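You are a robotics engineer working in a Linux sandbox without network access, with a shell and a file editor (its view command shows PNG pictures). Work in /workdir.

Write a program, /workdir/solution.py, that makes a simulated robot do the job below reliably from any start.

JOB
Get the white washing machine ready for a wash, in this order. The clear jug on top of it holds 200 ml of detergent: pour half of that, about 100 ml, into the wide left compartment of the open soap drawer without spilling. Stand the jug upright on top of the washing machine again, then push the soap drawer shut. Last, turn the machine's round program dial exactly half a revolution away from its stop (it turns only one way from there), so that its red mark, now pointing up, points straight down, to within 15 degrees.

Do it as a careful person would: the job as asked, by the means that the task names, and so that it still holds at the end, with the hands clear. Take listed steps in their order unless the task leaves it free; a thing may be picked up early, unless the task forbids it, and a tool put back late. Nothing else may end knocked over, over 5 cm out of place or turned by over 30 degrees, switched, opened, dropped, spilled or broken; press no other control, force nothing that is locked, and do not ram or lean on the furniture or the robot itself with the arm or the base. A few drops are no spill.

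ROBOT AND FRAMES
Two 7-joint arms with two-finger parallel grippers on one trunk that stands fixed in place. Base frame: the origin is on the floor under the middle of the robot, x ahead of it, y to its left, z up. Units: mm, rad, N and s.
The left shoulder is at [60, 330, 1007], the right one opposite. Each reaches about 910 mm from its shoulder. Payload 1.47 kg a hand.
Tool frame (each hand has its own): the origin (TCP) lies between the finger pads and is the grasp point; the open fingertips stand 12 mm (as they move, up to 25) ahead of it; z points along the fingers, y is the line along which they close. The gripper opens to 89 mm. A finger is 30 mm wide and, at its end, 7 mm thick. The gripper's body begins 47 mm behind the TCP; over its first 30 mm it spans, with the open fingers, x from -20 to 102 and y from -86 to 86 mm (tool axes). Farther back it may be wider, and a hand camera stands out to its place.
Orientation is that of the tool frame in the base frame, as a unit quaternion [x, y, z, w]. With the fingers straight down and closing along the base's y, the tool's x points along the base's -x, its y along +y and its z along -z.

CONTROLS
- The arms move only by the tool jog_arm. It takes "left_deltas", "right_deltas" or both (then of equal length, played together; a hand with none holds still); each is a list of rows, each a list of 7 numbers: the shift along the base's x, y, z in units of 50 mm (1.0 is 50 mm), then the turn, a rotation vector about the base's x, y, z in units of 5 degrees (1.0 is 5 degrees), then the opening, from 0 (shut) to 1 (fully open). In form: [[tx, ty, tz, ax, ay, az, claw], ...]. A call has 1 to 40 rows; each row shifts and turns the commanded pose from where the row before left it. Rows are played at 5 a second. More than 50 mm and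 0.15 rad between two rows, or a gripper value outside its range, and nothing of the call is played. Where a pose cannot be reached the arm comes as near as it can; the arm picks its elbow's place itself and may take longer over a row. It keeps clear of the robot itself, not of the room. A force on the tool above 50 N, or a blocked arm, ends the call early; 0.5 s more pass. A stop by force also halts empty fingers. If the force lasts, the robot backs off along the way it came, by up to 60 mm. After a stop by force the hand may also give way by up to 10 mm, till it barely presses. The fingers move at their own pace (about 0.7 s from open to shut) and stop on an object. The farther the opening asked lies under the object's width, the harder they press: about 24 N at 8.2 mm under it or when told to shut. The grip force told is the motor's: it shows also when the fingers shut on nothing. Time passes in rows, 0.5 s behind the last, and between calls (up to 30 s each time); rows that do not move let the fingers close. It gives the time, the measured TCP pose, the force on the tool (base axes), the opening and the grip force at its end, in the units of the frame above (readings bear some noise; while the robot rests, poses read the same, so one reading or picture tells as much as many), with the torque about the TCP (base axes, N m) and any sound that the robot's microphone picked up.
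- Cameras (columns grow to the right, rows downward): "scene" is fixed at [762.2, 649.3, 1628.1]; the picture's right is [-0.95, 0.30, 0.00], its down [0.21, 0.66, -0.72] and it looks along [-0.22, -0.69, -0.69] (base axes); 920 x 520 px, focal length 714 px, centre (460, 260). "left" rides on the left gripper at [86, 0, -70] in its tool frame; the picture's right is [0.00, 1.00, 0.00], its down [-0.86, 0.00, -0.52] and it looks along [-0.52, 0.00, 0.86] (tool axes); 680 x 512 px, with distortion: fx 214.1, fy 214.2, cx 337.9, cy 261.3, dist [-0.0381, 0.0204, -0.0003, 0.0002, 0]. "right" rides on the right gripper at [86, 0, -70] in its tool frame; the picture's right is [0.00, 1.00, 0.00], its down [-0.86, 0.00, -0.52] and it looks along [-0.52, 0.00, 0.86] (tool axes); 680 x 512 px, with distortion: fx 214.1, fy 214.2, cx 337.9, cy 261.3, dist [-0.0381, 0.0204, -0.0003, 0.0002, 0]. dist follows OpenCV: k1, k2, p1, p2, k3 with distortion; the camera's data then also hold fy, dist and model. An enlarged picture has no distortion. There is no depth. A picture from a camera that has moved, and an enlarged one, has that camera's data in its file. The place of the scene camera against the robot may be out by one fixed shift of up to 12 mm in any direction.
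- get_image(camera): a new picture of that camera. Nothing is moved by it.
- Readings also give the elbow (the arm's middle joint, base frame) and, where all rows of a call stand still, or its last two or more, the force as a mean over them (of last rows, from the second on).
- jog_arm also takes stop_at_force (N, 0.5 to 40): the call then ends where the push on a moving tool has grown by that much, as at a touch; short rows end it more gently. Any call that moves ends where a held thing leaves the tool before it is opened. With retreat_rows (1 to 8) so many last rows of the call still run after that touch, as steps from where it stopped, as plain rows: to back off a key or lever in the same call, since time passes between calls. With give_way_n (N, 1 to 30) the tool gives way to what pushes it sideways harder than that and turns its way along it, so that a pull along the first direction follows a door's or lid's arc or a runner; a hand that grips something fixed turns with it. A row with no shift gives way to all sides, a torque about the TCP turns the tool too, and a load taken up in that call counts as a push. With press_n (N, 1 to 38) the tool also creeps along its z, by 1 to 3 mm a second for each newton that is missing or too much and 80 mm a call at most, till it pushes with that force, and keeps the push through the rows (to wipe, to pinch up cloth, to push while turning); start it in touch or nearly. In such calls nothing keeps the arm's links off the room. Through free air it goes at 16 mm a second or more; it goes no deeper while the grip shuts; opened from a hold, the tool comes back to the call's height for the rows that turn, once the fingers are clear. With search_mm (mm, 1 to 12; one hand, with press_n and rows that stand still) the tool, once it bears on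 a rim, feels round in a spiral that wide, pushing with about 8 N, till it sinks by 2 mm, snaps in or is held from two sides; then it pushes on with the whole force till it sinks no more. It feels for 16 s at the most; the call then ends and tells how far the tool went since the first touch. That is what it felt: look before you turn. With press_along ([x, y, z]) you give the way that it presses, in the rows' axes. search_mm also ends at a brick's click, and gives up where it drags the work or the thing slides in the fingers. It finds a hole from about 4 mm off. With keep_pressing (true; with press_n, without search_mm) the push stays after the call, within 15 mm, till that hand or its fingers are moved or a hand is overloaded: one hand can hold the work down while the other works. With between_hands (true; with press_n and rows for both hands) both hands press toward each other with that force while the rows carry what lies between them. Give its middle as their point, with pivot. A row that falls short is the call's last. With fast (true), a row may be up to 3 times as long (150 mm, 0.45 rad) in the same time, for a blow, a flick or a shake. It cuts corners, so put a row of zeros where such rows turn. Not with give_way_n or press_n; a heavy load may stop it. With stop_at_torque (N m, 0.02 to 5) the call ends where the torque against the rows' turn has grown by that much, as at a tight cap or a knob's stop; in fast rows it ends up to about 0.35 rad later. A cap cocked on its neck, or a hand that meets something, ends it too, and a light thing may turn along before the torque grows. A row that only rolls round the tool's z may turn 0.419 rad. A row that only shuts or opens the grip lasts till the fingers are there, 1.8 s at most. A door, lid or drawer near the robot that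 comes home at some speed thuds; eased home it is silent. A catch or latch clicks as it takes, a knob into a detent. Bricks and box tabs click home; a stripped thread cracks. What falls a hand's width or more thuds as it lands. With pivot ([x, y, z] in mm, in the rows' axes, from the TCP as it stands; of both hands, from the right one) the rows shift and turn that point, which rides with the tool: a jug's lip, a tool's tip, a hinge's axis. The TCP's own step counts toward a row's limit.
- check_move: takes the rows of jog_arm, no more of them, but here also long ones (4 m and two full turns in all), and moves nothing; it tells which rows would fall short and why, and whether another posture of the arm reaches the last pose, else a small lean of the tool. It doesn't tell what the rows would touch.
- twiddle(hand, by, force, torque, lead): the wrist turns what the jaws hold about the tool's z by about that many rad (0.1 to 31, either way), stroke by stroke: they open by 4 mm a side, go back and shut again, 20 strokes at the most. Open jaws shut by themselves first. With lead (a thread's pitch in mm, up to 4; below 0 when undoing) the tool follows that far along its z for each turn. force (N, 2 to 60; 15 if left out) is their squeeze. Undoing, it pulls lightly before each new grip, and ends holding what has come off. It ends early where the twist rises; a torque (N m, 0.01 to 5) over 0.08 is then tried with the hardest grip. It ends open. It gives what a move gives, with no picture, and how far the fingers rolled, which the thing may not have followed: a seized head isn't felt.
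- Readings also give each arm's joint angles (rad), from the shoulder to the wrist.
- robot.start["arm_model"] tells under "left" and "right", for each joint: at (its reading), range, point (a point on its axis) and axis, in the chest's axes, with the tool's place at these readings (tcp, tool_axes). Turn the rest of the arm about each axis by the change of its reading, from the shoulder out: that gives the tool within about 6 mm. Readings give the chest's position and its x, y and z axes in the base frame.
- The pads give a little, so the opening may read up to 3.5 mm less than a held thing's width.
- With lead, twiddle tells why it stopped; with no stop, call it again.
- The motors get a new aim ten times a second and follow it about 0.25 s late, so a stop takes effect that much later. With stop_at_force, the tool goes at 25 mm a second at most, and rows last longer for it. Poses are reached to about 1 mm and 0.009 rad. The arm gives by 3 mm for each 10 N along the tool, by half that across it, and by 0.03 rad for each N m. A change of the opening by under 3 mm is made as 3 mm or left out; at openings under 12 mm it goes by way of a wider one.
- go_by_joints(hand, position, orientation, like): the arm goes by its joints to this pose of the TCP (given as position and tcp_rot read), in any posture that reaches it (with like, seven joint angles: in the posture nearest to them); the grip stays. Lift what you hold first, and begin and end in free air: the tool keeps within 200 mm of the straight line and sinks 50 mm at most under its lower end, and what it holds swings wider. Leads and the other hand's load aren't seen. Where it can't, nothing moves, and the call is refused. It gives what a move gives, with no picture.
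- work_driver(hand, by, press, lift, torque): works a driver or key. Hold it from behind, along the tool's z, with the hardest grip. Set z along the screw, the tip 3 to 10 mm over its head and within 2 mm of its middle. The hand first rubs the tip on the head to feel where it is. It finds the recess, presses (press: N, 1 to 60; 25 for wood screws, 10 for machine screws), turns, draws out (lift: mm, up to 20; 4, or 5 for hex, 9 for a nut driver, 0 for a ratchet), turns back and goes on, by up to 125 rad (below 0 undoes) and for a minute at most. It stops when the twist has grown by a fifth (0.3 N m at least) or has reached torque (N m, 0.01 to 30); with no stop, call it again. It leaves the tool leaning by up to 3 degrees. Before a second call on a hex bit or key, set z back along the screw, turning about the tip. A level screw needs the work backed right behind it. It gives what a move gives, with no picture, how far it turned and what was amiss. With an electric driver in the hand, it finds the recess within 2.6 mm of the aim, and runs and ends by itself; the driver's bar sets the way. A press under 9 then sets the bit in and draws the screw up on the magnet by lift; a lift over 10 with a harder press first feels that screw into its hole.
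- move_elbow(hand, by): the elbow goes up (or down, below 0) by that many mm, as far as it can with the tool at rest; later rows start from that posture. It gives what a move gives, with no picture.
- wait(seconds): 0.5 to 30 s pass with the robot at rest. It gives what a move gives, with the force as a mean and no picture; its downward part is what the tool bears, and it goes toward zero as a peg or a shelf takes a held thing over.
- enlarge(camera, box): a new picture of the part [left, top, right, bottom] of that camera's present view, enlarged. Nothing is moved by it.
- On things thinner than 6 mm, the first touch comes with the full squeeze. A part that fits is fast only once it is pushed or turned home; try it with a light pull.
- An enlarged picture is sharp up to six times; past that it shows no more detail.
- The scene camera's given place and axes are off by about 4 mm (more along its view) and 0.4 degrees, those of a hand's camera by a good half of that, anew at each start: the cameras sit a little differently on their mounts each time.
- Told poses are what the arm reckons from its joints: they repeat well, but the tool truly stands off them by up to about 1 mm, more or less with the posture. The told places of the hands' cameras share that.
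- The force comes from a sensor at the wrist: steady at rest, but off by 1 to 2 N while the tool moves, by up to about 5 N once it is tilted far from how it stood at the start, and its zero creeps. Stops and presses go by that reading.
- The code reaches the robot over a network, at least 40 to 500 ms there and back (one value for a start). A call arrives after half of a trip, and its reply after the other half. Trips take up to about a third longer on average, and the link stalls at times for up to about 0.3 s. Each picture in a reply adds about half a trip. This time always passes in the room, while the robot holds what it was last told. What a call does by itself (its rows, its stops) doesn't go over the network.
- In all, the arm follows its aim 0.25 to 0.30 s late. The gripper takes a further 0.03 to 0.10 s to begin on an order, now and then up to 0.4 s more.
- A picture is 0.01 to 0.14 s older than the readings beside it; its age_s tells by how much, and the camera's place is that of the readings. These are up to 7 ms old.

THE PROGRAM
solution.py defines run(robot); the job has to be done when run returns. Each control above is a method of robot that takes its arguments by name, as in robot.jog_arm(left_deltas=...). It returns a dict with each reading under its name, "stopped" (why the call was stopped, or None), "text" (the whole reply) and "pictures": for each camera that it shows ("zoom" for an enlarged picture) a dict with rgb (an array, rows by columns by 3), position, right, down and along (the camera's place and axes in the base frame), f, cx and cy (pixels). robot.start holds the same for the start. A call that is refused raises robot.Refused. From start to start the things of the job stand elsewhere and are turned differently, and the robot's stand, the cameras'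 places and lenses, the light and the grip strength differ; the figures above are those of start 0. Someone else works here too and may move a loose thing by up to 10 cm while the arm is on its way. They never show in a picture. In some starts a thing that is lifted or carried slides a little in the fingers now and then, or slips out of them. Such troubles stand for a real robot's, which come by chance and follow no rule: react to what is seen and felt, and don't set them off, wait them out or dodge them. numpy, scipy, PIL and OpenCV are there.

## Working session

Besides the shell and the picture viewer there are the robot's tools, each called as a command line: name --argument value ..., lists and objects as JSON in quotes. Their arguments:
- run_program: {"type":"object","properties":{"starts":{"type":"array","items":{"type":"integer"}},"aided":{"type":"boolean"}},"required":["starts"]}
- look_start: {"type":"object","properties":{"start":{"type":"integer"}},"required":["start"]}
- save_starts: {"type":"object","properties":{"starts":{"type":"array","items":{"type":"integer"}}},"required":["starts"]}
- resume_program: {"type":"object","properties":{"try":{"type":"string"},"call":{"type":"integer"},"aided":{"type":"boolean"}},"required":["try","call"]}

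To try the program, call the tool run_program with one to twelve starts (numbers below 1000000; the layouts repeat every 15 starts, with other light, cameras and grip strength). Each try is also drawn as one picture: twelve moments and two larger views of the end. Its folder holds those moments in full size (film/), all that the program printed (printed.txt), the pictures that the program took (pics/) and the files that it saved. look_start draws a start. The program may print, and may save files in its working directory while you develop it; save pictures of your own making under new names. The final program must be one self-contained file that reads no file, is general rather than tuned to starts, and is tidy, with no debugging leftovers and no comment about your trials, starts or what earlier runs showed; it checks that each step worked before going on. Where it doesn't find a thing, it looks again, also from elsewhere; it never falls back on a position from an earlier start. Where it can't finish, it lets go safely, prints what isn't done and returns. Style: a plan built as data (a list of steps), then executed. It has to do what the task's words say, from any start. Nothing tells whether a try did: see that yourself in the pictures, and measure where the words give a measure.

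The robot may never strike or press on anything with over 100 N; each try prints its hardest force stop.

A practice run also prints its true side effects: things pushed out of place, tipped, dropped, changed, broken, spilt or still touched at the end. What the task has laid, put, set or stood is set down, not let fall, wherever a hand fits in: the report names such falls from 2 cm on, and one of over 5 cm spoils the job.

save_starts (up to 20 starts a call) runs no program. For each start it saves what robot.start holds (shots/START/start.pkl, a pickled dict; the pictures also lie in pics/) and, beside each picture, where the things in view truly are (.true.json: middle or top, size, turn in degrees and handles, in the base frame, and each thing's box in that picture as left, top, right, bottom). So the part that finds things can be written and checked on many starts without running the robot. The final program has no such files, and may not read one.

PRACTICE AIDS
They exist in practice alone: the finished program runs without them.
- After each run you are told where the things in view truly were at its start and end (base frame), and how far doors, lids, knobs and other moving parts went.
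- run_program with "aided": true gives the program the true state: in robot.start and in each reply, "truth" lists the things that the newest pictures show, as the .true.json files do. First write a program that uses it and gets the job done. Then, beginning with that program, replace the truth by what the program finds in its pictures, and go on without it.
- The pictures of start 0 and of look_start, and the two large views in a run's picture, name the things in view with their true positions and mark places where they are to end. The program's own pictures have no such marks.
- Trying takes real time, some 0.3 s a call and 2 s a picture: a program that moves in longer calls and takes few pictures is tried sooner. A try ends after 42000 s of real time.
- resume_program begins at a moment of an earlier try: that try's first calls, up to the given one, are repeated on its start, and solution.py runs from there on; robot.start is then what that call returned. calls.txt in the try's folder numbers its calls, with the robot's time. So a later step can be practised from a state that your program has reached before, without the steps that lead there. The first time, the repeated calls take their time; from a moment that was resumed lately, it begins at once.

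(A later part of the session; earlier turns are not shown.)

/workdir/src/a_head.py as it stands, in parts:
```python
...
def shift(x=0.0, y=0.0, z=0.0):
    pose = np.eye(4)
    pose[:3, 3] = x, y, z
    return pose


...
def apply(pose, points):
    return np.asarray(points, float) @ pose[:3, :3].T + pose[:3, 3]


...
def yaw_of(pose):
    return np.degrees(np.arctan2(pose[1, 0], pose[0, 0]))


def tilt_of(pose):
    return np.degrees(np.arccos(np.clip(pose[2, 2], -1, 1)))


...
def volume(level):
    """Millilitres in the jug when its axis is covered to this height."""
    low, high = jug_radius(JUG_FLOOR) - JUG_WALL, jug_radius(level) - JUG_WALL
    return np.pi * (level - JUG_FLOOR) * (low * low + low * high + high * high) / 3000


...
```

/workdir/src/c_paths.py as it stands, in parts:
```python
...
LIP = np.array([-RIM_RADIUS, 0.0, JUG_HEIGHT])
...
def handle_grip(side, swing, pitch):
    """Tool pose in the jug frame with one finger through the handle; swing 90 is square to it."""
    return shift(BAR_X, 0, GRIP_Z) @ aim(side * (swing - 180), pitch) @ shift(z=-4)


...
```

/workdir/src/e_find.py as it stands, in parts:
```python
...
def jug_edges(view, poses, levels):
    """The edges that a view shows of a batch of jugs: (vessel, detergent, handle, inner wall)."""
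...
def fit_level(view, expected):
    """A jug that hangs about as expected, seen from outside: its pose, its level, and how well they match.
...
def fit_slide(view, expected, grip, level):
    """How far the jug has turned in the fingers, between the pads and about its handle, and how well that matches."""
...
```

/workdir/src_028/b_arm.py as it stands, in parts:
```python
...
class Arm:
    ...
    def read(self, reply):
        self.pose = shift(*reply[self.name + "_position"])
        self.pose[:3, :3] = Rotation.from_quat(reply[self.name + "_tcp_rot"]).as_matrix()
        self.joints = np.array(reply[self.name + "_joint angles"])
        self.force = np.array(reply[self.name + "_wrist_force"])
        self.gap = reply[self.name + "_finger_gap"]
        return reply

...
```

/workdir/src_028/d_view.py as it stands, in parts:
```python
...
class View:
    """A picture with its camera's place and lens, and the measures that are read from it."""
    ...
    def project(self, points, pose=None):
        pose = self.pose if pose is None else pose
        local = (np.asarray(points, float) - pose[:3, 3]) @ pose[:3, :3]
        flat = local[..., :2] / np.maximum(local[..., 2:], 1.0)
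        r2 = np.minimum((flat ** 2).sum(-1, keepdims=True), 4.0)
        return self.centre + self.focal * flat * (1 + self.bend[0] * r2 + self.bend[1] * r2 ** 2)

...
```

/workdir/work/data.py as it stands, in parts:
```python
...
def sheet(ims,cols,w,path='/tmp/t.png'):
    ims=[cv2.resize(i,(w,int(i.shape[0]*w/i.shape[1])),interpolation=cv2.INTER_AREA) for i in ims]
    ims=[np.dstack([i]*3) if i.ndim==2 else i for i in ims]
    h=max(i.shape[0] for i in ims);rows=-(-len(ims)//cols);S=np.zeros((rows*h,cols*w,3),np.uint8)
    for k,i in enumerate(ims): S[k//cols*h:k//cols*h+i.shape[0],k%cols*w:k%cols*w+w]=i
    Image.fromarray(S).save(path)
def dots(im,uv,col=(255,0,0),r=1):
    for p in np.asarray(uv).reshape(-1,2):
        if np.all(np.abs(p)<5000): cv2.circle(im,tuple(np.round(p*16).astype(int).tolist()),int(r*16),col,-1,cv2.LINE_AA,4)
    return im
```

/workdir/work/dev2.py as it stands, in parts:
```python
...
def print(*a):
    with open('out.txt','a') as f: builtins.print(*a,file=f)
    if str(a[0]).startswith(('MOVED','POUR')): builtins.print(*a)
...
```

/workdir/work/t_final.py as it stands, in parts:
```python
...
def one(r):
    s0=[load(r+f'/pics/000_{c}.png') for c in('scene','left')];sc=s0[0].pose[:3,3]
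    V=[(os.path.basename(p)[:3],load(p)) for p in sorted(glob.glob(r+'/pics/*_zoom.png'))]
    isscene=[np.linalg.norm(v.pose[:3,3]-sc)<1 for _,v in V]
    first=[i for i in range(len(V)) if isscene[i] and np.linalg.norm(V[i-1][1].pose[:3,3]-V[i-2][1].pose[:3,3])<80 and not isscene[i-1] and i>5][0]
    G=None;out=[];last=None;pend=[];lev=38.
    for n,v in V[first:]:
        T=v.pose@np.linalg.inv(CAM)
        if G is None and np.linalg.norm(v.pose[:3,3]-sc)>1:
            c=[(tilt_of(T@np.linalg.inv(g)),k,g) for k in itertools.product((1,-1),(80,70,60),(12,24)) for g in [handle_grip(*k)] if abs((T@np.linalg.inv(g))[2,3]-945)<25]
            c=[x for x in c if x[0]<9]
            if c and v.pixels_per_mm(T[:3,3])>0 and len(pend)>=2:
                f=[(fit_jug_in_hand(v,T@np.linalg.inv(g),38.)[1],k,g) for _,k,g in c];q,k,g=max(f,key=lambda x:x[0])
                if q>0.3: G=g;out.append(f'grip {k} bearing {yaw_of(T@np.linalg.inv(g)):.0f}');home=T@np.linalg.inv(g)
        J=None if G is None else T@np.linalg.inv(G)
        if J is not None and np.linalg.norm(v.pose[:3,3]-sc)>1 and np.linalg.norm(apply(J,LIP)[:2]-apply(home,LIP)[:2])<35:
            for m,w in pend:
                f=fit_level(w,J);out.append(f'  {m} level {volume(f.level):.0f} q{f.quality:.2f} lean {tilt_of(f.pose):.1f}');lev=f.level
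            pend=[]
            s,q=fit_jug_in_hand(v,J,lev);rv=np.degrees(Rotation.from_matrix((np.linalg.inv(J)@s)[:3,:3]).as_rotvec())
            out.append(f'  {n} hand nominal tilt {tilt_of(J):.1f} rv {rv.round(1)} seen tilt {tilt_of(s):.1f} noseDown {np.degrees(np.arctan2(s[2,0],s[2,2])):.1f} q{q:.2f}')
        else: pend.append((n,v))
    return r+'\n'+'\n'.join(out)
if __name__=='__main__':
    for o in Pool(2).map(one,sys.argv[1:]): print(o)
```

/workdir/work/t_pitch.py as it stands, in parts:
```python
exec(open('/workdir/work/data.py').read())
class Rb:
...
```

```bash
cd /workdir; cat > work/t_final2.py <<'E'
exec(open('/workdir/work/data.py').read())
import json
from multiprocessing import Pool
CAM=shift(86,0,-70);CAM[:3,:3]=np.array([[0,1,0],[-0.8536,0,-0.521],[-0.521,0,0.8536]]).T
def load(p):
    d=json.load(open(p[:-4]+'.json'));d['rgb']=np.array(Image.open(p).convert('RGB'));return View(d)
def one(r):
    sc=load(r+'/pics/000_scene.png').pose[:3,3]
    V=[(os.path.basename(p)[:3],load(p)) for p in sorted(glob.glob(r+'/pics/*_zoom.png'))]
    isscene=[np.linalg.norm(v.pose[:3,3]-sc)<1 for _,v in V]
    first=[i for i in range(len(V)) if isscene[i] and np.linalg.norm(V[i-1][1].pose[:3,3]-V[i-2][1].pose[:3,3])<80 and not isscene[i-1] and i>5][0]
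    G=None;out=[];pend=[];lev=38.;best=None;after=None
    for n,v in V[first:]:
        T=v.pose@np.linalg.inv(CAM);hand=np.linalg.norm(v.pose[:3,3]-sc)>1
        if G is None and hand and len(pend)>=2:
            c=[(k,g) for k in itertools.product((1,-1),(80,70),(24,)) for g in [handle_grip(*k)] if abs((T@np.linalg.inv(g))[2,3]-945)<25 and tilt_of(T@np.linalg.inv(g))<9]
            if c:
                f=[(q-0.01*abs(b),k,g) for k,g in c for a,b,q in [fit_slide(v,T@np.linalg.inv(g),g,38.)]];q,k,g=max(f,key=lambda x:x[0])
                if q>0.2: G=g;home=T@np.linalg.inv(g);out.append(f'grip{k} b{yaw_of(home):.0f}')
        J=None if G is None else T@np.linalg.inv(G)
        if J is not None and hand and np.linalg.norm(apply(J,LIP)[:2]-apply(home,LIP)[:2])<35:
            fs=[(fit_level(w,J),w) for m,w in pend]
            if fs:
                out.append('['+' '.join(f'{volume(f.level):.0f}q{100*f.quality:.0f}' for f,w in fs)+']')
                best=max([x for x in fs if np.linalg.norm(x[1].pose[:3,3]-sc)>1] or fs,key=lambda x:x[0].quality);lev=best[0].level
            pend=[]
            a,b,q=fit_slide(v,J,G,lev);out.append(f't{tilt_of(J):.0f}:{a:.1f},{b:.1f}')
        else: pend.append((n,v))
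    f,v=best;im=v.rgb.copy();uv=v.project(jug_edges(v,f.pose[None],np.array([f.level]))[1][0].reshape(-1,3))
    dots(im,uv,r=1.0);c=uv.mean(0);h=np.ptp(uv,axis=0).max()*0.62
    up=v.project([apply(f.pose,(0,0,60))])[0]-c;ang=np.degrees(np.arctan2(up[0],-up[1]))
    M=cv2.getRotationMatrix2D(tuple(c),ang,200/h);M[:,2]+=np.array([200,125])-c
    im=cv2.warpAffine(im,M,(400,250));cv2.putText(im,f"{r[-2:]}: {volume(f.level):.0f} ml",(5,20),0,0.6,(255,255,0),2)
    return r[-2:]+' '+' '.join(out),im
if __name__=='__main__':
    O=Pool(2).map(one,sys.argv[1:])
    for o,_ in O: print(o)
    sheet([i for _,i in O],4,400)
E
python work/t_final2.py runs/032_*
```

```text
72 grip(-1, 70, 24) b-90 [207q54 197q72] t0:0.4,1.0 t68:0.8,-0.5 [103q48 119q72 116q67] t0:0.3,1.0 t68:-0.1,-0.7 [82q49 98q67 102q73] t1:0.1,0.9
73 grip(-1, 80, 24) b-90 [210q65 203q76] t0:-1.2,0.7 t68:-0.0,2.4 [131q68 122q76] t1:0.3,2.6 t68:-0.1,2.4 [114q68 105q76] t0:0.3,2.7
74 grip(1, 80, 24) b-180 [208q69 198q67] t1:0.2,-1.0 t68:-0.5,0.4 [150q72 140q64] t0:-2.1,-0.3 t68:-2.9,0.1 [118q73 113q61] t3:-4.1,0.1 t67:-5.9,1.8 [102q72 97q66] t3:-5.1,0.8
75 grip(1, 80, 24) b-180 [27q47 203q79 204q75] t1:-4.5,-6.1 t68:-5.3,-5.4 [122q55 125q72] t5:-4.4,-6.5 t67:-5.8,-4.7 [9q47 106q70] t5:-5.2,-4.6
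76 grip(1, 80, 24) b90 [214q44 201q72 200q69] t1:0.3,-1.2 t68:0.6,-0.1 [9q27 115q74 113q66] t1:0.5,-2.8 t68:-0.2,0.2 [218q29 97q72 93q65] t1:-0.9,0.3
78 grip(1, 80, 24) b89 [208q73 203q71] t0:-5.3,-7.8 t67:-4.5,-6.6 [127q74 121q70] t5:-6.1,-4.8 t68:-9.5,-2.2 t6:-8.6,-4.8 t67:-7.2,-3.4 [110q75 108q68] t9:-9.8,-3.1
79 grip(1, 80, 24) b115 [223q48 203q65 200q69] t1:0.1,-1.5 t67:0.7,-1.2 [132q46 121q65 120q69] t0:-0.7,-0.7 t68:0.3,-0.9 [118q45 105q66 106q68] t1:-0.7,-0.6
80 grip(1, 80, 24) b179 [208q67 203q78] t1:0.1,-1.3 t68:0.2,-0.3 [131q68 125q78] t0:-0.8,0.0 t68:0.5,-0.2 [109q68 103q77] t1:-0.6,0.1
82 grip(1, 80, 24) b180 [200q65 199q65] t1:0.1,-0.8 t68:0.2,0.4 [124q67 118q66] t1:0.0,-0.7 t68:0.4,0.3 [106q68 104q67] t1:0.1,-0.8
83 grip(-1, 80, 24) b-90 [214q55 202q77 200q72] t1:-4.3,10.2 t68:-4.9,8.4 [125q53 116q73] t5:-8.6,7.2 t68:-9.2,5.3 [88q15 106q71] t9:-9.3,7.4
85 grip(1, 80, 24) b89 [216q41 203q67 200q68] t1:0.0,-1.9 t68:-1.2,-1.1 [128q36 118q70 116q65] t1:-0.1,-1.8 t68:-0.3,-1.7 [119q40 104q70 99q63] t0:0.0,-1.8
86 grip(1, 80, 24) b180 [214q77 202q64] t1:0.3,-2.2 t68:0.0,-0.7 [121q76 120q67] t0:0.4,-2.2 t68:-0.6,-0.9 [107q77 104q64] t0:0.4,-2.2
```

View /tmp/t.png

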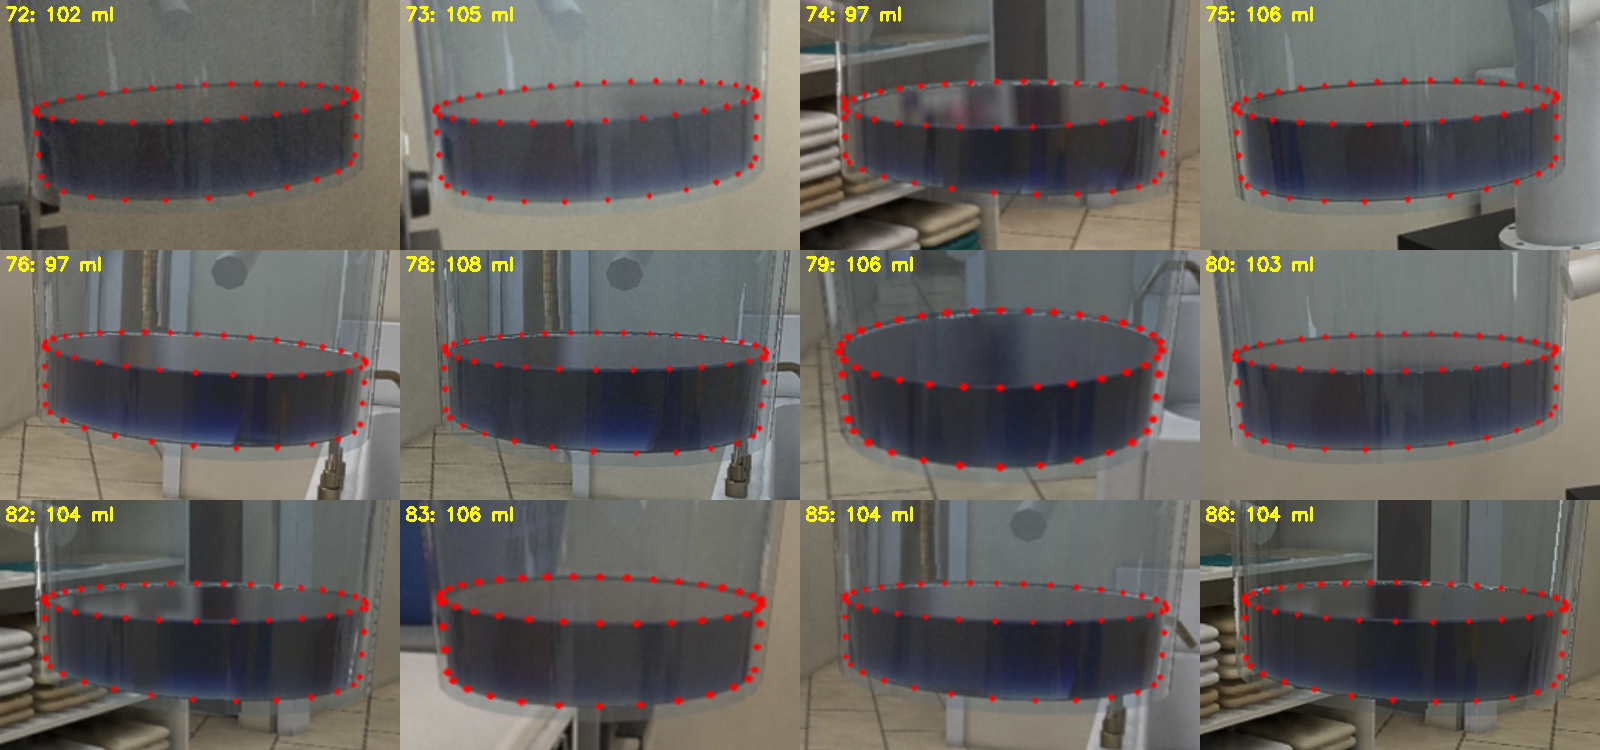

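View /workdir/runs/032_start78/film.png

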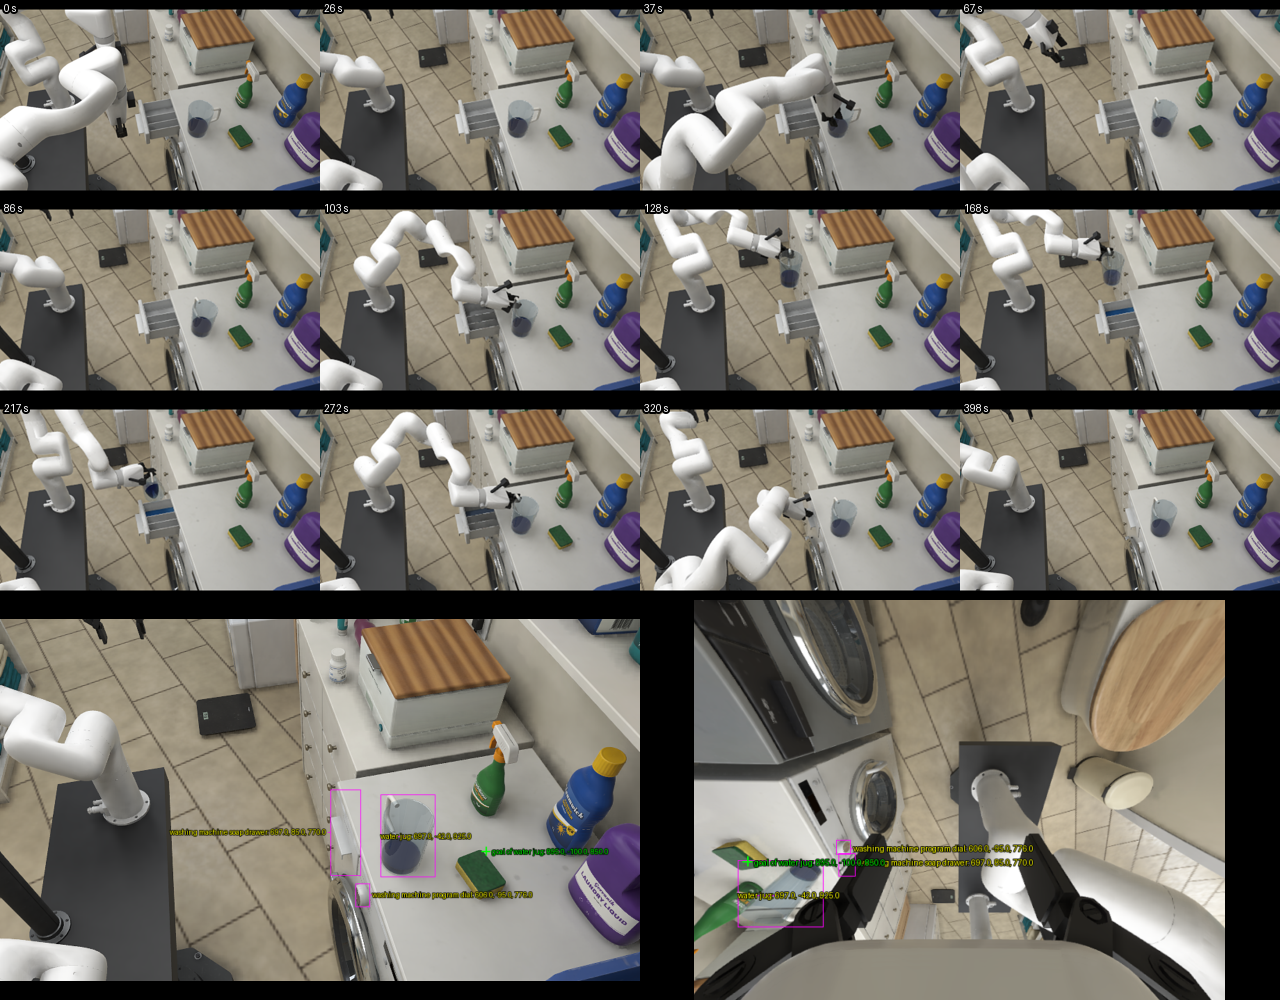

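```bash
cd /workdir; cmp solution.py work/final_032.py && echo "same as tested"; grep -n -i -E "trial|earlier run|debug|TODO|start [0-9]|layout" solution.py; grep -n "^import\|^from" solution.py; cat runs/032_*/printed.txt | grep -v -E "^About|ready" | head; tail -25 solution.py
```

```text
same as tested
7:import collections
8:import functools
9:import itertools
11:import cv2
12:import numpy as np
13:from scipy.spatial.transform import Rotation
                print(f"Could not clear the hands: {trouble}.")
                break
        return False


Step = collections.namedtuple("Step", "name action tries")
PLAN = [
    Step("find the washing machine", Job.find_machine, 1),
    Step("find the jug", Job.find_jug, 1),
    Step("bring the jug over the drawer", Job.take_jug, 2),
    Step("pour half of the detergent into the wide compartment", Job.pour_dose, 1),
    Step("stand the jug on the machine", Job.stand_jug, 1),
    Step("shut the soap drawer", Job.shut_drawer, 2),
    Step("turn the dial half a revolution", Job.turn_dial, 2),
    Step("move the hands clear", Job.park, 1),
]


def run(robot):
    job = Job(robot)
    for index, step in enumerate(PLAN):
        if not job.attempt(step):
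            print("Not done: " + "; ".join(later.name for later in PLAN[index:]) + ".")
            return
    print("The washing machine is ready.")
```

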